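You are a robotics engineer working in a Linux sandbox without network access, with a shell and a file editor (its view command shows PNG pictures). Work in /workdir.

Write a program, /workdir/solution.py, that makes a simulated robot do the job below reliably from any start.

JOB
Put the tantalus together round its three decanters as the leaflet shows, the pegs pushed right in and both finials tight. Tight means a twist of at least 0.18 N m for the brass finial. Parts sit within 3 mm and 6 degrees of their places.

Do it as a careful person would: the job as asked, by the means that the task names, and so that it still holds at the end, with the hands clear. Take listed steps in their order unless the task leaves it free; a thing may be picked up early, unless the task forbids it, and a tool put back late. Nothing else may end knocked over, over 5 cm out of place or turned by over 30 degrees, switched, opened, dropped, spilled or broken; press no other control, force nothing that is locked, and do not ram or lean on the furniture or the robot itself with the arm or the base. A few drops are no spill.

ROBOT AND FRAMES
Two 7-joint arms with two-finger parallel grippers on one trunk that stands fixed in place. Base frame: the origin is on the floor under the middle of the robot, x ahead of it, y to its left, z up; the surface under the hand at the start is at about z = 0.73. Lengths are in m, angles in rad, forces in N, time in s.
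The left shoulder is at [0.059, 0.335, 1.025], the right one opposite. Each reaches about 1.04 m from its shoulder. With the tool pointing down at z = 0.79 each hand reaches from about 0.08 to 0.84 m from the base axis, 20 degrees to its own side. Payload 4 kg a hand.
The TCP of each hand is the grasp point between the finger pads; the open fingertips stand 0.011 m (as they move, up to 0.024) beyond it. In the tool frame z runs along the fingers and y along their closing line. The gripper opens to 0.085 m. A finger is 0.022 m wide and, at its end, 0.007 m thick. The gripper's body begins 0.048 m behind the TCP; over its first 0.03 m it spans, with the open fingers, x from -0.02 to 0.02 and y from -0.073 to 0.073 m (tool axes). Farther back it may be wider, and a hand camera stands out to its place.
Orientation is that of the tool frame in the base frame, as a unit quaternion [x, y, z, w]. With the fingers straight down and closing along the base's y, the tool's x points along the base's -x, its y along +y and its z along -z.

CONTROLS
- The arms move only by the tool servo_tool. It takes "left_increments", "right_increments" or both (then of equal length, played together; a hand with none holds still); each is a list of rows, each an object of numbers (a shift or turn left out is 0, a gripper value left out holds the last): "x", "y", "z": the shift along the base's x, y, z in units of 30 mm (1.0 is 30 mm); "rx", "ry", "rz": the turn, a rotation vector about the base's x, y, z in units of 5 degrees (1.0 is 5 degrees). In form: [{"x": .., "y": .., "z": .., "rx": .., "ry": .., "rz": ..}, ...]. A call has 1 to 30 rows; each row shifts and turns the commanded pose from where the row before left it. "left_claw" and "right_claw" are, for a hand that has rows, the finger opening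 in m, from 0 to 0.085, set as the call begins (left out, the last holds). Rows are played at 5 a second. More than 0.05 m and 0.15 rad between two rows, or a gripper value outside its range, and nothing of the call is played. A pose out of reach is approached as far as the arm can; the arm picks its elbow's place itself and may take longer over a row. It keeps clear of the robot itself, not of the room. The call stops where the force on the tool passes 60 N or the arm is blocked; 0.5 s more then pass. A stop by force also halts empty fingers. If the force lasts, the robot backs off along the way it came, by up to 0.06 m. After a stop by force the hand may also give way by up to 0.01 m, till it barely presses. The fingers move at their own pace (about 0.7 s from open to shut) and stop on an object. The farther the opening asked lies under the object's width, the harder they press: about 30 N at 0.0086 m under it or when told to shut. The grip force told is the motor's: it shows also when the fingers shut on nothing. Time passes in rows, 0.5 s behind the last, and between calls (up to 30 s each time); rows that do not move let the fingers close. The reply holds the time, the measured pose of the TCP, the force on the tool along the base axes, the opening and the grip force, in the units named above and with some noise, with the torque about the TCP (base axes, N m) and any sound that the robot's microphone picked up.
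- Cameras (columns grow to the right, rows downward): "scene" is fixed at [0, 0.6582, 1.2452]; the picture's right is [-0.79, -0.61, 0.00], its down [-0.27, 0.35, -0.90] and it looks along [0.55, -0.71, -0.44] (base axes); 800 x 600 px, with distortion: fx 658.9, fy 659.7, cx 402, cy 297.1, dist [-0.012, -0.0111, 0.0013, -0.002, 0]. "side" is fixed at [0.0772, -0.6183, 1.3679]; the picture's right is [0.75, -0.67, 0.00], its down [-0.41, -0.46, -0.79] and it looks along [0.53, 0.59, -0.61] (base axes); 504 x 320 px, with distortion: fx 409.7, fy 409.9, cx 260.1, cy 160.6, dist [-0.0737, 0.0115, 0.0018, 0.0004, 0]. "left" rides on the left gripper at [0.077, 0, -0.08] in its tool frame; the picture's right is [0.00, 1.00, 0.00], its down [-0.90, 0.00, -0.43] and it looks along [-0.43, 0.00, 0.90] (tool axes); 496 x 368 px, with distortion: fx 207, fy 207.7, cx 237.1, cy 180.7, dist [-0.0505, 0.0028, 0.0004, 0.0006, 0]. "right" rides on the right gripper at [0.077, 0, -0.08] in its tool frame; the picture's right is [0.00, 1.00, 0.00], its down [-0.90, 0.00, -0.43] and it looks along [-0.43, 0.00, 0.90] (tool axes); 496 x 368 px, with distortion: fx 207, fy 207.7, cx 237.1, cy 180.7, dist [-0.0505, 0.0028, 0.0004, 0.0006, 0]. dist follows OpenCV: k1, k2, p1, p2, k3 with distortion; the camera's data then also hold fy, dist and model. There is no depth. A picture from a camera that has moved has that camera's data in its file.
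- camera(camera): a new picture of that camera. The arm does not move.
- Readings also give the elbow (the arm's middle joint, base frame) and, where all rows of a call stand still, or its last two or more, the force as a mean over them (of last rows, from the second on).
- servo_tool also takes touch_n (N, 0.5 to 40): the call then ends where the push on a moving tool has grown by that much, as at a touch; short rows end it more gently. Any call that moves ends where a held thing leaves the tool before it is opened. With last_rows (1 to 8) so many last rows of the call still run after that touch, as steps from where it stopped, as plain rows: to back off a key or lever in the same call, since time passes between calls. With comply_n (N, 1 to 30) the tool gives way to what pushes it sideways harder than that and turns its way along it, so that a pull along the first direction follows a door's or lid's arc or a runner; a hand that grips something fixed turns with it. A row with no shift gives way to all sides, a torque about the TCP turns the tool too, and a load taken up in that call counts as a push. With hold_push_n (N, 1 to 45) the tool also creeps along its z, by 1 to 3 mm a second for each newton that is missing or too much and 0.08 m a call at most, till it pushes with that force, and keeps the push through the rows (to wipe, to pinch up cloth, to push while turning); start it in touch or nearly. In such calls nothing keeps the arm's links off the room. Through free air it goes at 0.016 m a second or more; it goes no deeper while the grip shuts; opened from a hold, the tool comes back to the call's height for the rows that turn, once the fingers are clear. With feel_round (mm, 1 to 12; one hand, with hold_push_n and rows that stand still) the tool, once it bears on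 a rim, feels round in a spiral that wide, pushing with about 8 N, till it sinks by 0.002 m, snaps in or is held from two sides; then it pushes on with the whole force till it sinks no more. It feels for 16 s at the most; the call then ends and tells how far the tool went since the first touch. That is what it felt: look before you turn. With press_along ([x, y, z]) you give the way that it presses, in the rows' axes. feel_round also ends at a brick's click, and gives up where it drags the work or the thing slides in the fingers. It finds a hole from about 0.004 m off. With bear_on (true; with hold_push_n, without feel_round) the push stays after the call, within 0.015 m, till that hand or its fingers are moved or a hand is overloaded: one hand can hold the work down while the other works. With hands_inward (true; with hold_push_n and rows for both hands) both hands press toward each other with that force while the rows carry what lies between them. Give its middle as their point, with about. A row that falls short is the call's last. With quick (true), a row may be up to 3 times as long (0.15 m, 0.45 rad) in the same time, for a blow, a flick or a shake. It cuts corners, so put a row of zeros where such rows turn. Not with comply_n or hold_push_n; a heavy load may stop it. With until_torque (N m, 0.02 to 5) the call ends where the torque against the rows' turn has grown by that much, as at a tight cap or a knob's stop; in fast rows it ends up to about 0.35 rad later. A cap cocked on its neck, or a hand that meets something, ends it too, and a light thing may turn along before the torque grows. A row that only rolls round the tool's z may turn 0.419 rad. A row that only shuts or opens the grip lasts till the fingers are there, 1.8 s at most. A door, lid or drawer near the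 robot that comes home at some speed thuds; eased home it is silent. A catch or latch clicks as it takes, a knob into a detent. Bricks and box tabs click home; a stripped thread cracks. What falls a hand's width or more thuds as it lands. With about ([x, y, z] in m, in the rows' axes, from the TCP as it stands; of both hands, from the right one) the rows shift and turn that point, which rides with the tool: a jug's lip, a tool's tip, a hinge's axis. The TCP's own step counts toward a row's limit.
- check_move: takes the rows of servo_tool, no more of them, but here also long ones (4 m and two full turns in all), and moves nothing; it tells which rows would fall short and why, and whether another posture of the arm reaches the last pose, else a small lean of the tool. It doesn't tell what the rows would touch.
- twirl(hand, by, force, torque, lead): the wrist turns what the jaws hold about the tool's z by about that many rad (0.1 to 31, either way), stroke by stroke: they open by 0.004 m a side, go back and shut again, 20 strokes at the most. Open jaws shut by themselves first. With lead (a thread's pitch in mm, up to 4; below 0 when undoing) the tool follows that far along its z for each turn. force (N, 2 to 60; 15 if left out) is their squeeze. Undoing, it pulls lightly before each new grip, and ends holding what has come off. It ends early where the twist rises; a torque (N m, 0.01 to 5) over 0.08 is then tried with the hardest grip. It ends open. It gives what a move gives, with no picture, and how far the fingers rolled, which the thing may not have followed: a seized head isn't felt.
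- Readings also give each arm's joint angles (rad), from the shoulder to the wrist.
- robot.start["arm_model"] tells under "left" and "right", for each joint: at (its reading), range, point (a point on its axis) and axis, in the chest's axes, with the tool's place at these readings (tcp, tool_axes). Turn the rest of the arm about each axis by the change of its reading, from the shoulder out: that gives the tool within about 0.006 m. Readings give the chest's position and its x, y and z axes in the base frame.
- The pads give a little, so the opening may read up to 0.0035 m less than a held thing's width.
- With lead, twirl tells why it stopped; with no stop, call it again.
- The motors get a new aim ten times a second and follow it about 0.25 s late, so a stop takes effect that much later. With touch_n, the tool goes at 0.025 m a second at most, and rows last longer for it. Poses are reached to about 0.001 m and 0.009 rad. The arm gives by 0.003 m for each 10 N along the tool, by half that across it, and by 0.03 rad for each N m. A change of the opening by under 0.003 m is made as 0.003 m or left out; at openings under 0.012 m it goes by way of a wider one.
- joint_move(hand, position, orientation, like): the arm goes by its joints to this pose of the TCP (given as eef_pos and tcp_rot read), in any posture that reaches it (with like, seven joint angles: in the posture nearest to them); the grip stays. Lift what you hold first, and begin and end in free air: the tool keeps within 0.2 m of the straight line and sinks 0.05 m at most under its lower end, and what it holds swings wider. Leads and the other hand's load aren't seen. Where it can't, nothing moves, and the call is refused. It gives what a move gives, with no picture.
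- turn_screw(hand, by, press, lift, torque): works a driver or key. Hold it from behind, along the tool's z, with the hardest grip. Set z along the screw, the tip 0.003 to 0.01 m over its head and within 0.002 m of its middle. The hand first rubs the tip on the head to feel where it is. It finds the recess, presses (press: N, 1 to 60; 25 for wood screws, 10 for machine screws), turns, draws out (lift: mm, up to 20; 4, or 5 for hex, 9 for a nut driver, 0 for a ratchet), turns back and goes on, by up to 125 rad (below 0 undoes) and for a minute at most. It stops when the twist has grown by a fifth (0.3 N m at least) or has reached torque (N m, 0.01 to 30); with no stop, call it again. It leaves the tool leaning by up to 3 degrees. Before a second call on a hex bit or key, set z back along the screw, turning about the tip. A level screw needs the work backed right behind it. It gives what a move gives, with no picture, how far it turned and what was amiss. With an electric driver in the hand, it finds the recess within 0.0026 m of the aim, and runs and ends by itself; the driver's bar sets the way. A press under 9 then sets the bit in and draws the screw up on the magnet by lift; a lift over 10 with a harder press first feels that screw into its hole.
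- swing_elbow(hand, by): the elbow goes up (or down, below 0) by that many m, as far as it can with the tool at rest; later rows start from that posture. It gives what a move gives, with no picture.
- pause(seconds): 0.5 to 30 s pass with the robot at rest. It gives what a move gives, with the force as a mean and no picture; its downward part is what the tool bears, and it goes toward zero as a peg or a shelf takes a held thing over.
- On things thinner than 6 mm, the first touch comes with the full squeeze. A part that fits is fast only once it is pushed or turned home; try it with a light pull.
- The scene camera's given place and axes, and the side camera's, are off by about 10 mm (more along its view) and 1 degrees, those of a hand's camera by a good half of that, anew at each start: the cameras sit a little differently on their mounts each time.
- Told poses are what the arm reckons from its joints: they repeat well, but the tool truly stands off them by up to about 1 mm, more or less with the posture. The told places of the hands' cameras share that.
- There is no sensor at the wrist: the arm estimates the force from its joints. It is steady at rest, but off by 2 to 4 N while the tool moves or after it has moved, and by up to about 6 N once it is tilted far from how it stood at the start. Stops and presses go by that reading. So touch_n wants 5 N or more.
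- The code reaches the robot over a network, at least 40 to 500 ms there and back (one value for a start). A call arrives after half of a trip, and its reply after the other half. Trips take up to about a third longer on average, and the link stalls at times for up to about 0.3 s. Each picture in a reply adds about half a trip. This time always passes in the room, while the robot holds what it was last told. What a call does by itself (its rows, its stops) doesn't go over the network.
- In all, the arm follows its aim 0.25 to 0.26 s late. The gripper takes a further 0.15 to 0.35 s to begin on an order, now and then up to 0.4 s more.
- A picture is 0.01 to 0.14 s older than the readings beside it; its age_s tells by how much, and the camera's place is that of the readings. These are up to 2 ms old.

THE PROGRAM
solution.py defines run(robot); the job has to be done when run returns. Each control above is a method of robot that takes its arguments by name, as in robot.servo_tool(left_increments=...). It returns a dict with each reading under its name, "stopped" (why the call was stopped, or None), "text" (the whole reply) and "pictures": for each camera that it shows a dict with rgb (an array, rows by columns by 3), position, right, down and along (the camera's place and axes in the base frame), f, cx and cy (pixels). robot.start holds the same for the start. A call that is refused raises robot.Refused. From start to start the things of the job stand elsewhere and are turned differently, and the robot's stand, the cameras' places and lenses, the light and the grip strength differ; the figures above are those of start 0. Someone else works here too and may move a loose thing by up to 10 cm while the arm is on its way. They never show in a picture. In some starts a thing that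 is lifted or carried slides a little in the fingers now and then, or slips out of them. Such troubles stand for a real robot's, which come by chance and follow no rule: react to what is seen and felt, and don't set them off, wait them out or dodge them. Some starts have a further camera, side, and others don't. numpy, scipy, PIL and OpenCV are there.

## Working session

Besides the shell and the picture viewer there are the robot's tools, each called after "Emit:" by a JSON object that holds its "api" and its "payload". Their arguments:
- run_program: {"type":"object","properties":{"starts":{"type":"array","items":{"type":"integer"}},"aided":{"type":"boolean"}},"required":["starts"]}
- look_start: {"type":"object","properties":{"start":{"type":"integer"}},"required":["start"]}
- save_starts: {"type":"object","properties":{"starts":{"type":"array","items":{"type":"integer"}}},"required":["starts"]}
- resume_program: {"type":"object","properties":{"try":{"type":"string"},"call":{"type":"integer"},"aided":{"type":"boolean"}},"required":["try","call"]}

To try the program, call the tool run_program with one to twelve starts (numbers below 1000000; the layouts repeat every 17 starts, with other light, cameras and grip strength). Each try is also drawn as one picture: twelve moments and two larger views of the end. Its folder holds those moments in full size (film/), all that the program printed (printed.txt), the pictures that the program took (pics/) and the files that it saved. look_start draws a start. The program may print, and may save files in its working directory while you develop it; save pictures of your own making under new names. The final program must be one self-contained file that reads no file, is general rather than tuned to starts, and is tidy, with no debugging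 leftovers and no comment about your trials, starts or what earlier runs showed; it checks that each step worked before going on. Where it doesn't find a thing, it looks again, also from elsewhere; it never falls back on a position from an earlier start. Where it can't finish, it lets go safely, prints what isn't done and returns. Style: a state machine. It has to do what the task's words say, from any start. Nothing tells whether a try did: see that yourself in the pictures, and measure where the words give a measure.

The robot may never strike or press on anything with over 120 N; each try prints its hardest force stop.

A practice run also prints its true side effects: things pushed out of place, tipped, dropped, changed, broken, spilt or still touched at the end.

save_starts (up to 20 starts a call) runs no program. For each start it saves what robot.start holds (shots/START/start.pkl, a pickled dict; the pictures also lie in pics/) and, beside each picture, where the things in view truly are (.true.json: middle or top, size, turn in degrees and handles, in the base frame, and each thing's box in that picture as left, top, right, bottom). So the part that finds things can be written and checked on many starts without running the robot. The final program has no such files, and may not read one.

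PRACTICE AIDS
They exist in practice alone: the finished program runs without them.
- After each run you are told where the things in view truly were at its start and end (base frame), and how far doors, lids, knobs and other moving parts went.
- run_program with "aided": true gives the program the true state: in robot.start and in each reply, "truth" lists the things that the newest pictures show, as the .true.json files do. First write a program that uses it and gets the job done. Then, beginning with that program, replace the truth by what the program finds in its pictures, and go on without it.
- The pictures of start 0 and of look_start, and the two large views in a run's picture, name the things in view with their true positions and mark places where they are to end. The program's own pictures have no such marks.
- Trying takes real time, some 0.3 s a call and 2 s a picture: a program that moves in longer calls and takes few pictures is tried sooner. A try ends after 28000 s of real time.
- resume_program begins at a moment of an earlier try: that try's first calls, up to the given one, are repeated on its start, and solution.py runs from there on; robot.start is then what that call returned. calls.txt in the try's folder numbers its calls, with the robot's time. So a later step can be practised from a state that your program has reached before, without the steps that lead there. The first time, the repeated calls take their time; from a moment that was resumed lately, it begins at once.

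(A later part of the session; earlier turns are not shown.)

```bash
cd /workdir && cat src/c_search.py
```

```text
# ---------------------------------------------------------------- finding the parts

CORNER, CELL, CELLS = np.array([0.1, -0.9, TABLE]), np.array([5, 5, 8]) * MM, (220, 300, 19)
FLOOR = (CORNER + CELL * grid(*map(np.arange, CELLS[:2]), [0])).reshape(*CELLS[:2], 3)


def to_cells(points):
    """The indices of the floor cells under points."""
    cells = np.round((points[..., :2] - CORNER[:2]) / CELL[:2]).astype(int)
    return tuple(np.moveaxis(cells.clip(0, np.array(CELLS[:2]) - 1), -1, 0))


def footprints(parts):
    """The mask of the floor cells that lie under parts."""
    mask = np.zeros(CELLS[:2], np.uint8)
    for part in parts:
        rows, columns = to_cells(apply(part.pose, part.shape.skin))
        cv2.fillConvexPoly(mask, cv2.convexHull(np.c_[columns, rows].astype(np.int32)), 1)
    return mask


def table_light(views):
    """The colour of the lit table top, which fills most of the space ahead of the robot."""
    points = grid(np.arange(0.5, 0.7, 0.01), np.arange(-0.5, 0.2, 0.01), [TABLE])
    found = []
    for view in views:
        pixels = view.project(points)
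        found.append(view.sample(view.light, pixels[None])[0][view.shows(points, pixels)])
    found = np.vstack(found)
    return np.median(found[found[:, 1] >= np.median(found[:, 1])], axis=0)


class Volume:
    """Cells over the table, each with how far the views agree that it shows each colour."""

    def __init__(self, views):
        self.cells = np.zeros((len(COLOURS), *CELLS), np.float16)
        for k in range(CELLS[2]):
            layer = FLOOR + Z * k * CELL[2]
            total = sum(view.sample(view.colours, view.project(layer), cv2.INTER_NEAREST)
                        / np.float32(255) for view in views)
            self.cells[..., k] = np.moveaxis(total[..., :-1] / (total[..., -1:] + 0.3), -1, 0)

    def table_top(self):
        """The mask of the floor cells where the table is bare, and two opposite corners of it."""
        seen = self.cells[COLOURS.index("table"), :, :, 0].astype(np.float32)
        bare = cv2.morphologyEx((seen > 0.6).astype(np.uint8), cv2.MORPH_OPEN, np.ones((5, 5)))
        _, labels = cv2.connectedComponents(cv2.dilate(bare, np.ones((9, 9))))
        bare *= labels == np.bincount(labels[bare > 0], minlength=1).argmax()
        rows = cv2.morphologyEx(bare, cv2.MORPH_OPEN, np.ones((13, 13))).any(1)
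        places = FLOOR[rows][:, seen[rows].sum(0) > rows.sum() / 4, :2]
        if not places.size:
            raise Setback("the table is not in view")
        return bare, np.array([places[0, 0], places[-1, -1]])

    def take_out(self, part):
        """Empty the cells that a known part accounts for."""
        near = norm(FLOOR[..., :2] - part.centre[:2], axis=-1) < norm(part.shape.half) + 0.01
        points = FLOOR[near][:, None] + np.outer(np.arange(CELLS[2]) * CELL[2], Z)
        free = part.shape.distance(apply(inv(part.pose), points)) > 4 * MM
        self.cells[COLOURS.index(part.colour)][near] *= free

    def candidates(self, part, rest, places, count):
        """Poses, at some of the places, in which the part fills cells of its colour and no others."""
        cells = self.cells[COLOURS.index(part.colour)].astype(np.float32)
        strides = np.array(cells.strides) // cells.itemsize
        reach = np.ones([2 * int(part.shape.half.min() / CELL[0] + 1) + 1] * 2)
        low = cv2.dilate(cells[..., :7].max(-1), reach) > 0.2
        places = places[(cells[..., 12] > 0.15 if part.shape is LEAFLET else low)[to_cells(places)]]
        starts = np.round((places - CORNER) / CELL).astype(int) @ strides

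        def scores(which, probes):
            filled, spilt = (cells.take(starts[which, None] + p, mode="clip") for p in probes)
            return filled.mean(1) - spilt.mean(1)

        points = [apply(rest, p) for p in part.shape.probes(part.colour)]
        points = [p[(p[:, 2] > -3 * MM) & (p[:, 2] < 0.14)] for p in points]
        ways = int(np.clip(norm(points[0][:, :2], axis=1).max() / (2 * MM), 16, 90))
        found, chosen = [], []
        for heading in headings(part.shape, rest, ways):
            probes = [np.round(apply(heading, p) / CELL).astype(int) @ strides for p in points]
            best = np.argsort(-scores(slice(None), [p[::7] for p in probes]))[:150]
            found += [(score, places[k], heading @ rest) for score, k in zip(scores(best, probes), best)]
        for score, place, way in sorted(found, key=lambda entry: -entry[0])[:1500]:
            if score > 0.08 and len(chosen) < count and not any(
                    norm(p - place) < 0.02 and w[:, 2] @ way[:, 2] > 0 for p, w in chosen):
                chosen.append((place, way))
        return [shift(place) @ way for place, way in chosen]


def headings(shape, rest, count):
    """Turns about the vertical; a round part that stands on end needs but one."""
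    count = 1 if shape.round and abs(rest[2, 2]) > 0.99 else count
    return turn(np.outer(np.arange(count) * 2 * np.pi / count, Z))


def agreement(part, pose, views, others):
    """How much of what the views show of a part, taken to be at a pose, has its colour."""
    points = apply(pose, part.shape.probes(part.colour)[0])
    total = np.zeros(len(COLOURS) + 1)
    for view in views:
        pixels = view.project(points)
        seen = view.shows(points, pixels, others)
        total += view.sample(view.colours, pixels[None], cv2.INTER_NEAREST)[0][seen].sum(0) / 255
    return total[COLOURS.index(part.colour)] / (total[-1] + 2)


def lying(shape, pose):
    """A pose turned about the part's axis so that its y is level, where that changes nothing."""
    if not shape.round:
        return pose
    level = np.cross(Z, pose[:3, 2]) if abs(pose[2, 2]) < 0.99 else Y - pose[:3, 2] * pose[1, 2]
    result = pose.copy()
    result[:3, :2] = np.c_[np.cross(unit(level), pose[:3, 2]), unit(level)]
    return result


def at_rest(shape, pose):
    """The nearest pose in which the shape rests on the table."""
    pose = lying(shape, pose)
    rests = [rest @ spin for rest in shape.rests for spin in (UPRIGHT, turn(Z * np.pi))]
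    rest = max(rests, key=lambda T: T[2, :3] @ pose[2, :3])
    level = pose[:3, :3] @ rest[:3, :3].T
    heading = np.arctan2(level[1, 0] - level[0, 1], level[0, 0] + level[1, 1])
    return shift([*apply(pose, shape.middle)[0, :2], TABLE]) @ turn(Z * heading) @ rest


def resting(shape, pose):
    """Whether a pose is one in which the shape rests on the table."""
    return stride(between(shape.like(at_rest(shape, pose), pose), pose)) < MM


def slid(shape, pose, shifts):
    """A pose shifted level along the shape's length, by each of some amounts."""
    return shift(np.outer(shifts, pose[:3, shape.half.argmax()] * (1, 1, 0))) @ pose


def stride(steps):
    """How far any point of a hand or a part moves, roughly, for shifts and turns."""
    return norm(steps[..., :3], axis=-1) + 0.15 * norm(steps[..., 3:], axis=-1)


ORDER = ("green", "red", "blue")
FLAT_TOPPED = (PLINTH, RACK, PEG_REST)
IN_GROOVE = shift(np.array([-47, 0, 16.3]) * MM) @ turn(Y * np.pi / 2)
GROOVES = [turn(Z * way) @ shift(Y * y * MM) @ IN_GROOVE for way in (0, np.pi) for y in (-28, 28)]
FOUND, FARTHEST = 0.35, 0.95
SLIDE_MARGINS = {POST: 0.08, BAR: 0.08, PEG: 0.12, DECANTER: 0.1, STOPPER: 0.13, FINIAL: 0.16}
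WAYS_TO_LIE = {STOPPER: 8, FINIAL: 16}


def area_round(point, radius):
    return norm(FLOOR[..., :2] - point[:2], axis=-1) < radius


class World:
    """What is known of the table and of the things on it."""

    def __init__(self):
        self.plinth, self.bar = Part("plinth", PLINTH, "wood"), Part("bar", BAR, "wood")
        self.posts = [Part("post", POST, "wood") for _ in range(2)]
        self.pegs = [Part("peg", PEG, "brass") for _ in range(2)]
        self.finials = [Part("finial", FINIAL, "brass") for _ in range(2)]
        self.decanters = [Part(f"{colour} decanter", DECANTER, colour) for colour in ORDER]
        self.stoppers = [Part(f"{colour} stopper", STOPPER, colour) for colour in ORDER]
        self.peg_rest, self.lamps = Part("peg rest", PEG_REST, "seam"), Part("wall lamps", LAMPS, "brass")
        self.fixtures = [Part("leaflet", LEAFLET, "paper"), Part("rack", RACK, "seam"), self.peg_rest, self.lamps]
        self.pieces = [self.bar, *self.posts, *self.decanters, *self.stoppers,
                       *self.pegs, *self.finials]
        self.parts = [self.plinth, *self.fixtures, *self.pieces]
        self.table, self.top = np.zeros(CELLS[:2], np.uint8), np.zeros((0, 2))

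    def note_table(self, bare, corners):
        """Add to what is known of the table: the mask of its free cells and its corners.

        The wall lamps that overhang it are counted from its near left corner.
        """
        corners = np.vstack([self.top, corners])
        self.top = np.array([corners.min(0), corners.max(0)])
        self.table |= bare & self.over_table(FLOOR, 0.01)
        self.put(self.lamps, shift([*self.top.diagonal(), TABLE]))

    def over_table(self, points, margin):
        return ((points[..., :2] > self.top[0] - margin) & (points[..., :2] < self.top[1] + margin)).all(-1)

    def around(self, *left_out):
        """The things whose place is known, but for some; a plinth in doubt counts where it was."""
        return [part for part in self.parts if part not in left_out
                and (part.sure or (part is self.plinth and part.pose is not None))]

    def lost(self, among):
        return [part for part in among if not part.sure and not part.slot]

    def loose(self):
        return [part for part in self.pieces if part.sure and not part.slot]

    def clearance(self, parts):
        """For each floor cell, the distance to parts, to unknown things and to the table's rim."""
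        free = np.pad(self.table & self.over_table(FLOOR, -0.01) & (1 - footprints(parts)), 1)
        return cv2.distanceTransform(free, cv2.DIST_L2, 5)[1:-1, 1:-1] * CELL[0]

    def ground(self, area):
        """The places in an area where a thing could lie: on the table, and on other things."""
        heights = np.where(self.over_table(FLOOR, 0.005), 0.0, -1.0)
        for part in self.around():
            near = footprints([part]) > 0
            local = apply(inv(part.pose), FLOOR[near] + 5 * MM * Z)
            top = np.full(len(local), part.shape.high[2] if part.shape in FLAT_TOPPED else -1)
            for x, y, radius, floor in part.shape.holes if part is self.plinth else ():
                top[norm(local[:, :2] - (x, y), axis=1) < radius] = floor
            covered = (part.shape.distance(local) < 0) | (part.shape is LEAFLET)
            heights[near] = np.where(covered, top, heights[near])
        places = FLOOR + heights[..., None] * Z
        return places[area & (heights == 0)], places[area & (heights > 0)]

    def put(self, part, pose):
        """Note a part's pose; what is fitted to the plinth goes with it."""
        for rider in self.pieces if part is self.plinth else ():
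            if rider.slot:
                rider.pose = pose @ inv(part.pose) @ rider.pose
        part.pose, part.sure = pose, True

    def best_views(self, part, pose, views):
        """The five views that show a part at a pose best, of those that show a good deal of it."""
        points, others = apply(pose, part.shape.probes(part.colour)[0][::4]), self.around(part)
        shown = {view: view.shows(points, view.project(points), others).mean() for view in views}
        return sorted((view for view in views if shown[view] > 0.15),
                      key=lambda view: -shown[view] / norm(view.pose[:3, 3] - points.mean(0)))[:5]

    def refit(self, part, pose, views, reach=8, firmness=LEVEL, mounts=()):
        """Fit a part from a pose on; gives the new pose and how well it matches, up to 1."""
        others = self.around(part)
        flat = firmness is LEVEL and resting(part.shape, pose)
        pose, share = fit_edges(views, part.shape, pose, firmness, others, reach, mounts)
        pose = at_rest(part.shape, pose) if flat else lying(part.shape, pose)
        enough = 0.25 if part.colour == "seam" else 0.67
        return pose, share * np.sqrt(min(1, agreement(part, pose, views, others) / enough))

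    def follow_up(self, part, views, near=LEVEL, far=LEVEL):
        """Fit a part where it is thought to be or, if that matches clearly better, farther off.

        Cut glass shows so many edges that a free fit matches it almost anywhere, while the
        outline of a decanter shows only in part. A long part that has been shifted along
        itself still half matches where it was.
        """
        def wide_fit(start):
            return self.refit(part, self.refit(part, start, views, 16, far)[0], views, 3, far)

        margin = 0.08 if far is LEVEL else 0.35 if part.colour in ORDER else 0.18
        fits = [(*self.refit(part, part.pose, views, 3, near), 0), (*wide_fit(part.pose), margin)]
        if far is LEVEL and part.colour == "wood" and fits[1][1] < 0.75:
            fits += [(*wide_fit(start), 0.2) for start in slid(part.shape, part.pose, np.linspace(-0.1, 0.1, 12))]
        pose, quality, _ = max(fits, key=lambda fit: fit[1] - fit[2])
        return part.shape.like(pose, part.pose), quality * (1.5 if part.shape is DECANTER else 1)

    def follow_load(self, part, view, taken_at):
        """The pose of a part in the fingers: where it was, or slid down between the pads.

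        It may have slid as the tool stands now, as it stood at the taking, or on the way.
        A finial is so small that a grip a little off its middle counts too.
        """
        firmness = doubt(HELD_WOOD if part.colour == "wood" else HELD, view.tool)
        ups = [view.tool[:3, :3] @ unit(tool[2, :3] * (1, 0, 1)) for tool in (view.tool, taken_at)]
        ups = ups[:1] if ups[0] @ ups[1] > 0.9 else [*ups, unit(sum(ups))]
        across = [view.tool[:3, 0], -view.tool[:3, 0]] if part.shape is FINIAL else []
        slides = [*itertools.product((1.5, 3, 4.5), across + ups), *itertools.product(range(6, 40, 2), ups)]
        best, best_merit = part.pose, FOUND
        for sag, up in [(0, Z), *slides]:
            if sag > 10 and best_merit > 0.6:
                break
            pose, quality = self.refit(part, shift(-sag * MM * up) @ part.pose, [view], 3, firmness)
            merit = quality - (SLIDE_MARGINS[part.shape] + 0.007 * sag if sag else 0)
            if merit > best_merit:
                best, best_merit = pose if sag or part.colour not in ORDER else part.pose, merit
        if part.shape is PEG and view.tool[:3, 0] @ best[:3, 2] < 0 and view.width > 12 * MM:
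            pose, quality = fit_tip(view, best)
            best = pose if quality > 0.6 else best
        return part.shape.like(best, part.pose)

    def find_upright(self, part, pose, views):
        """Note just where a post or a decanter stands in the plinth, if the views show that."""
        if part.shape is DECANTER:
            pose, quality = fit_mouth(views, pose, self.around(part))
        else:
            pose, quality = fit_edges(views, POST, pose, STANDING, self.around(part), 4)
        if quality > (0.25 if part.shape is DECANTER else 0.4):
            part.pose = pose

    def reorient(self, part, views):
        """Try every way in which a part can lie where it was found; gives how well the best matches."""
        height = max(0, apply(part.pose, part.shape.skin)[:, 2].min() - TABLE)
        place = shift([*part.centre[:2], TABLE + height * (height > 4 * MM)])
        fits = [self.refit(part, part.pose, views)]
        for rest in part.shape.rests if part.shape in WAYS_TO_LIE else ():
            fits += [self.refit(part, place @ heading @ rest, views)
                     for heading in headings(part.shape, rest, WAYS_TO_LIE[part.shape])]
        pose = max(fits, key=lambda fit: fit[1])[0]
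        level = self.refit(part, pose, views, 4)
        propped = self.refit(part, self.refit(part, pose, views, 6, PROPPED)[0], views, 4, PROPPED)
        part.pose, quality = propped if propped[1] > level[1] + 0.1 else level
        part.sure = quality > FOUND
        return quality

    def guesses(self, part, volume, area):
        """Poses that a part may be in, with their odds, the likeliest kinds first."""
        on_table, raised = self.ground(area & (part.shape is LEAFLET or FLOOR[..., 0] < FARTHEST))
        if part.shape is PEG and self.peg_rest.sure:
            yield from ((1.2, self.peg_rest.pose @ groove) for groove in GROOVES)
        if part is self.peg_rest:
            pairs = volume.candidates(Part("pegs", PEG_PAIR, "brass"), IN_GROOVE, on_table, 5)
            yield from ((1.2, pair @ inv(GROOVES[0])) for pair in pairs)
        if part.pose is not None:
            yield 1, part.pose
            yield from ((1, self.plinth.pose @ pose) for pose in part.dropped_in)
        usual, *unusual = part.shape.rests
        kinds = [(1, usual, on_table, 5), *((0.75, rest, on_table, 3) for rest in unusual)]
        if part in self.pieces:
            kinds += [(0.65, rest, raised, 2) for rest in part.shape.rests]
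        for odds, rest, places, count in kinds:
            yield from ((odds, pose) for pose in volume.candidates(part, rest, places, count))

    def search(self, wanted, views, volume, area=True):
        """Look for parts in an area, or all over the table; those that are found become sure."""
        for part in self.around():
            volume.take_out(part)
        for part in wanted:
            odds, pose = self.best_guess(part, self.guesses(part, volume, area), views)
            if odds and part.shape in (POST, BAR, PEG, PEG_REST, RACK):
                middle = shift(apply(pose, part.shape.middle)[0])
                ways, shifts = (pose, middle @ turn(Z * np.pi) @ inv(middle) @ pose), np.arange(-2, 3) * 11 * MM
                rivals = [(odds, start) for way in ways for start in slid(part.shape, way, shifts)]
                odds, pose = self.best_guess(part, rivals, views)
            if odds:
                self.put(part, part.shape.like(pose, turn(Z * -np.pi / 2)) if part is self.plinth else pose)
                volume.take_out(part)

    def best_guess(self, part, guesses, views):
        """The odds and the fitted pose of the guess that matches best; odds of 0 if none does."""
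        best, best_merit = (0, None), 0
        for odds, pose in guesses:
            if best_merit > 0.8 * odds and odds < min(1, best[0]):
                break
            near = self.best_views(part, pose, views)
            for pixels in (8, 8, 4):
                pose, quality = self.refit(part, pose, near, pixels)
            if quality > FOUND and odds * quality > best_merit and self.has_room(part, pose):
                best, best_merit = (odds, pose), odds * quality
        return best

    def has_room(self, part, pose):
        """Whether a part could be at a pose: over the table, and not within another part."""
        points = apply(pose, part.shape.probes(part.colour)[0])
        return self.over_table(points.mean(0), 0) and all(
            (other.shape.distance(apply(inv(other.pose), points)) < -MM).mean() < 0.15
            for other in self.around(part, self.peg_rest))
```

```bash
cd /workdir && cat src/e_plans.py
```

```text
# ---------------------------------------------------------------- grips and plans

HOVER, LIFT, SLACK = 55 * MM, 30 * MM * Z, 18 * MM

Hold = namedtuple("Hold", "pose width opening cost")
Goal = namedtuple("Goal", "pose way hands")
Leg = namedtuple("Leg", "hand hold width opening take leave stop")


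def holds(shape, height, width, tilts, backs, rolls=(0,), spin=0, aside=0, cost=0):
    """Tool poses in a part's frame for gripping it at a height on its axis, or aside (mm, degrees).

    The tool is tilted about the closing line, rolled across it, and kept back from the axis.
    The first of each list is the best.
    """
    found = []
    for tilt, back, roll in itertools.product({*tilts, *np.negative(tilts)}, backs,
                                              {*rolls, *np.negative(rolls)}):
        pose = (shift((aside * MM, 0, height * MM)) @ turn(Z * spin * DEG) @ turn(X * roll * DEG)
                @ turn(Y * tilt * DEG) @ DOWN @ shift(-Z * back * MM))
        if gaps(hand_spheres(width * MM + SLACK), pose, [Part("held", shape, pose=UPRIGHT)]) > 2 * MM:
            awkward = abs(abs(tilt) - tilts[0]) / 70 + abs(back - backs[0]) / 10 + abs(roll) / 60
            found.append(Hold(pose, width * MM, width * MM + SLACK, cost + awkward))
    return found


HOLDS = {
    POST: (holds(POST, 106, 26, (65, 57, 48, 75, 90, 105), (10,), spin=90)
           + holds(POST, 106, 46, (65, 57, 75, 90), (10, 18), cost=0.5)),
    PEG: (holds(PEG, 0, 15, (110,), (15,))
          + holds(PEG, 4, 15, (90, 100), (18, 19.5), cost=0.6)),
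    DECANTER: (holds(DECANTER, 123, 29, range(0, 76, 15), (14,))
               + holds(DECANTER, 55, 58, (60, 75, 90), (5,), cost=1.5)),
    STOPPER: (holds(STOPPER, 38, 29, range(0, 121, 15), (10, 14, 17))
              + holds(STOPPER, 5, 16, (115, 100, 130), (16,), cost=1.5)),
    BAR: (holds(BAR, 49.7, 12, (0, 20), (10, 19), (0, 15, 28, 40, 55, 75, 95))
          + [hold for aside in (0, 70, -70, 110, -110)
             for hold in holds(BAR, 6.75, 13.5, (0, 35), (14,), (90,), aside=aside, cost=abs(aside) / 50)]),
    FINIAL: holds(FINIAL, 11.3, 26, range(0, 136, 15), (15.7, 18, 20)),
}
MAKESHIFT_HOLDS = {
    POST: [hold for height in (50, 165) for width, spin in ((26, 90), (46, 0))
           for hold in holds(POST, height, width, (90, 60, 120), (16,), spin=spin, cost=2)],
    PEG: [hold for height, back in ((28, 19.5), (50, 21), (72, 22))
          for hold in (holds(PEG, height, 7, (93,), (back,), cost=2)
                       + holds(PEG, height, 7, (63, 123), (back + 3,), cost=2))],
    DECANTER: holds(DECANTER, 45, 58, (105, 120, 135), (8,), cost=2),
    STOPPER: (holds(STOPPER, 26, 52, (0, 20, 40), (14, 18), (90,), cost=2)
              + holds(STOPPER, 38, 29, (135, 150), (14,), cost=2)
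              + holds(STOPPER, 36, 33, (90, 70, 110, 45, 135, 20, 160), (17,), (25, 50, 70), cost=3)),
    BAR: [hold for side in (-1, 1)
          for hold in (holds(BAR, 30, 12, (90, 100), (16, 19), spin=90, aside=45 * side, cost=2)
                       + holds(BAR, 6.75, 13.5, (0, 25), (14,), (100,), aside=70 * side, cost=3))],
    FINIAL: holds(FINIAL, 12, 26, (90, 70, 110, 45, 135, 20, 160, 0, 180), (19,), (0, 25, 50, 70, 90), cost=2),
}


def rate(shape, options, pose, way, obstacles, least_gap=2.5 * MM):
    """The cost, by hand, hold and spin, of taking or leaving a part that comes or goes by a way."""
    costs = np.empty((len(HANDS), len(options), len(shape.spins)))
    tools = pose @ shape.spins @ np.array([hold.pose for hold in options])[:, None]
    openings = np.array([hold.opening for hold in options])
    for (k, hand), opening in itertools.product(enumerate(HANDS), set(openings)):
        alike = tools[openings == opening]
        costs[k, openings == opening] = effort(hand, alike, (way, -HOVER * alike[..., :3, 2]),
                                               hand_spheres(opening), obstacles, least_gap)
    return costs


def stops(world, part, keep_free):
    """Free places to put a part down at: for each its pose, its cost and the number of its rest."""
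    clearance = world.clearance(world.around() + keep_free)
    spots = FLOOR[::3, ::3][clearance[::3, ::3] > 25 * MM]
    found = []
    for number, rest in enumerate(part.shape.rests[:2] if len(spots) else ()):
        handy = grid((0.4, 0.55)[:1 + (part.shape.round and not number)], (0.3, 0, -0.3), [TABLE])
        far = norm(spots - handy[:, None], axis=-1)
        for heading in headings(part.shape, rest, 8 if number and part.shape is not BAR else 12):
            skin = apply(heading @ rest, part.shape.skin[::2])
            room = clearance[to_cells(spots[:, None] + skin)].min(1)
            tight = np.where(room > 15 * MM, 3 * (1 - room.clip(max=0.06) / 0.06) ** 2, np.inf)
            costs = far.min(0) + tight + 0.5 * number
            chosen = np.unique([(far * pull + tight).argmin(1) for pull in (1, 4)])
            found += [(shift(spots[k]) @ heading @ rest, costs[k], number) for k in chosen if costs[k] < np.inf]
    return found


def fitting_costs(shape, options, pose):
    """What it adds, by hold and spin, to fit a part in at a pose rather than just leave it there.

    A finial is twirled from straight above, and a peg is fed with the camera over its head.
    """
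    costs = np.zeros((len(options), len(shape.spins)))
    costs[len(HOLDS[shape]):] = np.inf
    if shape is FINIAL:
        costs[[hold.pose[2, 2] > -0.999 for hold in options]] = np.inf
    if shape is PEG:
        costs[[hold.pose[2, 0] > 0 for hold in options]] = np.inf
        costs += 2 * abs((pose @ shape.spins)[:, 2, 1])
    return costs


def plan(world, part, goal, obstacles, keep_free, tool_states):
    """Yield first legs, the best first, of ways to bring a part to a goal.

    Without a goal any free place will do. The way may lead by stops on the table, where the
    part is turned over, gripped anew or left for the other hand. A hold costs more each time
    that it has been tried on the part, so that the plans don't go round in circles. Makeshift
    holds, at last with the fingers hardly open, only serve to get a part out of a corner.
    """
    shape = part.shape
    options = HOLDS[shape] + (MAKESHIFT_HOLDS[shape] if part.snags else [])
    if part.snags > 1:
        options += [hold._replace(opening=hold.width + 6 * MM, cost=hold.cost + 2) for hold in options]
    own = np.array([[hold.cost + 0.4 * part.tried[hand, h] for h, hold in enumerate(options)] for hand in HANDS])
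    first = rate(shape, options, part.pose, LIFT, obstacles, (0.5 if part.snags else 1.5) * MM) + own[..., None]
    poses, rates, to_go = [], [], []
    if goal:
        poses, rates, to_go = [goal.pose], [rate(shape, options, goal.pose, goal.way, obstacles)], [0]
        rates[0] += fitting_costs(shape, options, goal.pose)
        rates[0][[hand not in goal.hands for hand in HANDS]] = np.inf
    if np.isinf(first).all() or (goal and np.isinf(rates[0]).all()):
        return
    for by_stops in (False, True) if goal else (True,):
        if by_stops:
            for pose, cost, number in stops(world, part, [] if goal else keep_free):
                poses.append(pose)
                rates.append(rate(shape, options, shift(2 * MM * Z) @ pose, LIFT, obstacles) + cost / 2)
                to_go.append(np.inf if goal or number else cost / 2)
        if not poses:
            return
        best = np.array(rates).min(-1)
        links = 1 + (best[:, None] + best + own).min((-1, -2))
        for _ in range(3):
            to_go = list(np.minimum(to_go, (links + to_go).min(1)))
        totals = first.min(-1) + best + np.reshape(to_go, (-1, 1, 1))
        legs = []
        for stop, k, h in zip(*np.unravel_index(np.argsort(totals, None)[:12], totals.shape)):
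            takes, leaves = (pose @ shape.spins @ options[h].pose for pose in (part.pose, poses[stop]))
            a, b = to_states(HANDS[k], takes), to_states(HANDS[k], leaves)
            costs = (to_go[stop] + first[k, h][:, None] + rates[stop][k, h]
                     + 0.3 * stride(a - tool_states[k])[:, None] + 0.6 * stride(a[:, None] - b))
            for _ in range(3):
                i, j = np.unravel_index(costs.argmin(), costs.shape)
                if costs[i, j] < (20 if by_stops else 3):
                    legs.append((costs[i, j], Leg(HANDS[k], h, options[h].width, options[h].opening, takes[i],
                                                  leaves[j], None if goal and not stop else poses[stop])))
                near = 2 if shape.round else 0
                costs[max(i - near, 0):i + near + 1] = costs[:, max(j - near, 0):j + near + 1] = np.inf
        yield from (leg for _, leg in sorted(legs, key=lambda entry: entry[0]))


# ---------------------------------------------------------------- the leaflet

class Slot:
    """A place on the plinth for one of some parts, and the slots of what bears it.

    The part goes in along its axis by depth, and waits before that by lead farther out. A light
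    touch leaves it short of home by short. All three count along the part's z. A part that
    stands out by more than within has met the rim; out is how far the one in the slot does.
    play is how far a part may be off to the side and still go in.
    """

    def __init__(self, parts, pose, depth, lead, short=0.0, within=13 * MM, hosts=(), play=MM):
        self.parts, self.pose, self.hosts, self.play = parts, pose, hosts, play
        self.depth, self.lead, self.short, self.within = depth, lead, short, within
        self.out, self.done = 0.0, False

    @property
    def part(self):
        return next((part for part in self.parts if part.slot is self), None)

    def place(self, plinth_pose):
        """The pose of a part that is home, given where the parts that bear it stand."""
        pose = plinth_pose @ self.pose
        if self.hosts:
            spots = np.array([apply(host.part.pose, Z * (self.pose[2, 3] + self.depth - host.pose[2, 3]))[0]
                              for host in self.hosts])
            pose[:2, 3] = spots.mean(0)[:2]
            if len(spots) == 2:
                across = spots[1] - spots[0]
                pose[:3, :3] = turn(Z * np.arctan2(across[1], across[0]))[:3, :3]
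        return pose

    def way_out(self, pose):
        """The shift from a part's pose at home to where it waits before going in."""
        return pose[..., :3, 2] * (self.depth + self.lead)


def leaflet(world):
    """The steps of the leaflet, each with the slots that it fills, from left to right."""
    ends, foot = (-POST_SPAN, POST_SPAN), PLINTH_TOP - TENON
    stud = STUD_TOP - POST_TOP
    posts = [Slot(world.posts, shift((x, 0, foot)), TENON, 12 * MM) for x in ends]
    pegs = [Slot(world.pegs, shift((x, -PLINTH_FRONT - PEG_HEAD, PEG_HEIGHT)) @ turn(-X * np.pi / 2),
                 PEG_HEAD - PEG_LENGTH, -8 * MM, -18 * MM, 60 * MM) for x in ends]
    decanters = [Slot([part], shift((k * POCKET_PITCH, 0, POCKET_FLOOR)), PLINTH_TOP - POCKET_FLOOR,
                      12 * MM, within=8 * MM, play=1.6 * MM) for part, k in zip(world.decanters, (-1, 0, 1))]
    stoppers = [Slot([part], host.pose @ shift(Z * (NECK_TOP - PLUG)), PLUG, 20 * MM, 13 * MM, 13 * MM,
                     [host], 1.4 * MM)
                for part, host in zip(world.stoppers, decanters)]
    bar = [Slot([world.bar], shift(Z * (foot + POST_TOP)), stud, 12 * MM, 0, 9 * MM, posts, 0.5 * MM)]
    finials = [Slot(world.finials, host.pose @ shift(Z * (POST_TOP + BAR_THICK)), stud - BAR_THICK,
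                    30 * MM, 6.5 * MM, 9 * MM, [host], 0.7 * MM) for host in posts]
    return dict(posts=posts, pegs=pegs, decanters=decanters, stoppers=stoppers, bar=bar, finials=finials)


SHUT, ROUND_A_PEG = hand_spheres(0), np.vstack([hand_spheres(0), hand_spheres(15 * MM + SLACK)])
PUSHER = (turn(X * np.pi / 2) @ shift((0, -18.7 * MM, 17.3 * MM))
          @ turn(Z * np.pi / 2) @ turn(Y * -20 * DEG) @ DOWN)
WEB_GRIPS = np.array([shift((x, 0, 46.5 * MM)) @ turn(Z * way) @ DOWN
                      for x in (-POCKET_PITCH / 2, POCKET_PITCH / 2) for way in (np.pi / 2, -np.pi / 2)])
WEB, WORK_ROOM = 11.5 * MM, Shape(blocks=[((0, 0, 50), (380, 420, 100))])
PLINTH_BERTH = PLINTH.spheres(radius=12 * MM)


def backstop_poses():
    """Poses of a shut hand that touches the plinth from behind, beside a post at x = 0."""
    plinth, post = Part("plinth", PLINTH, pose=UPRIGHT), Part("post", POST, pose=shift(Z * 7 * MM))
    back, aside, heading, half = grid((0, 5), (-35, -30, -25, 25, 30, 35), (83, 90, 97), (0, 180)).T * DEG
    tools = (turn(np.outer(back, -X)) @ turn(np.outer(aside, Y))
             @ turn(np.outer(heading + half, Z)) @ DOWN)
    tools[:, :3, 3] = (0, PLINTH_FRONT + 20 * MM, 18 * MM) - 21 * MM * tools[:, :3, 2]
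    tools[:, 1, 3] -= gaps(SHUT[SHUT[:, 2] > 5 * MM], tools, [plinth])
    return tools[(gaps(SHUT, tools, [plinth]) > -0.3 * MM) & (gaps(SHUT, tools, [post]) > 8 * MM)]


BACKSTOPS = backstop_poses()


def lane_costs(slot, plinth_poses, obstacles, least_gap=4 * MM):
    """For each hand, the cost of pushing a peg all the way into its slot."""
    poses = plinth_poses @ slot.pose
    return np.array([effort(hand, poses @ PUSHER, [slot.way_out(poses)], ROUND_A_PEG, obstacles, least_gap)
                     for hand in HANDS])


def teams(slot, plinth_pose, obstacles, least_gap=4 * MM):
    """Ways to push a peg, the best first: the cost, the pushing hand and the other's pose."""
    lanes = lane_costs(slot, plinth_pose[None], obstacles, least_gap)[:, 0]
    tools = plinth_pose @ shift(X * slot.pose[0, 3]) @ BACKSTOPS
    back, home = plinth_pose[:3, 1] * 10 * MM, plinth_pose @ slot.pose
    pushes = shift(np.outer((0, 1), slot.way_out(home))) @ home @ PUSHER
    found = []
    for pusher, backer, lane in zip(HANDS, HANDS[::-1], lanes):
        apart = norm(skeleton(backer, tools)[:, :, None] - np.vstack(skeleton(pusher, pushes)), axis=-1).min((1, 2))
        costs = (lane + np.where(apart > 0.11, ramp(apart, 0.16, 0.11), np.inf)
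                 + effort(backer, tools, [back, back - HOVER * tools[:, :3, 2]], SHUT, obstacles, least_gap))
        found += [(cost, pusher, tool) for cost, tool in zip(costs, tools) if np.isfinite(cost)]
    return sorted(found, key=lambda entry: entry[0])


def work_pose(world, steps):
    """A pose of the plinth, near its present one, where the hands get at peg holes and studs."""
    moves = grid(np.arange(-0.09, 0.091, 0.01), np.arange(-0.12, 0.121, 0.006), np.arange(-12, 13, 4) * DEG)
    poses = turn(np.outer(moves[:, 2], Z)) @ world.plinth.pose
    poses[:, :3, 3] = world.plinth.pose[:3, 3] + moves * (1, 1, 0)
    far = norm(moves[:, :2], axis=1)
    costs = 10 * far + 60 * (far - 0.04).clip(0) + 2 * abs(moves[:, 2]) + 0.5 * (stride(moves) > MM)
    fixtures = [part for part in world.fixtures if part.sure]
    costs[gaps(PLINTH.spheres(), poses, fixtures) < 12 * MM] = np.inf
    pegs = [peg for peg in world.pegs if peg in world.loose()]
    costs[(gaps(PLINTH_BERTH, poses, pegs) < 8 * MM) & (stride(moves) > MM)] += 1
    costs[world.clearance([])[to_cells(apply(poses, PLINTH.skin))].min(1) == 0] += 3
    for peg, finial in zip(steps["pegs"], steps["finials"]):
        costs += lane_costs(peg, poses, fixtures).min(0) if not peg.done else 0
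        tools = poses @ finial.pose @ shift(Z * 33 * MM) @ turn(np.outer((0, np.pi), Z))[:, None] @ DOWN
        costs += np.min([effort(hand, tools, [HOVER * Z + spare * X], SHUT, []) + 3 * (not spare)
                         for hand in HANDS for spare in (0, 12 * MM)], axis=(0, 1))
    best, least = None, np.inf
    for k in np.argsort(costs)[:300]:
        if costs[k] >= least:
            break
        cost = costs[k]
        for peg in steps["pegs"]:
            team = teams(peg, poses[k], fixtures)[:1]
            cost += 0 if peg.done else team[0][0] - lane_costs(peg, poses[[k]], fixtures).min() if team else np.inf
        if cost < least:
            best, least = poses[k], cost
    if best is None:
        raise Setback("there is no place for the plinth where the hands get at it")
    return best
```

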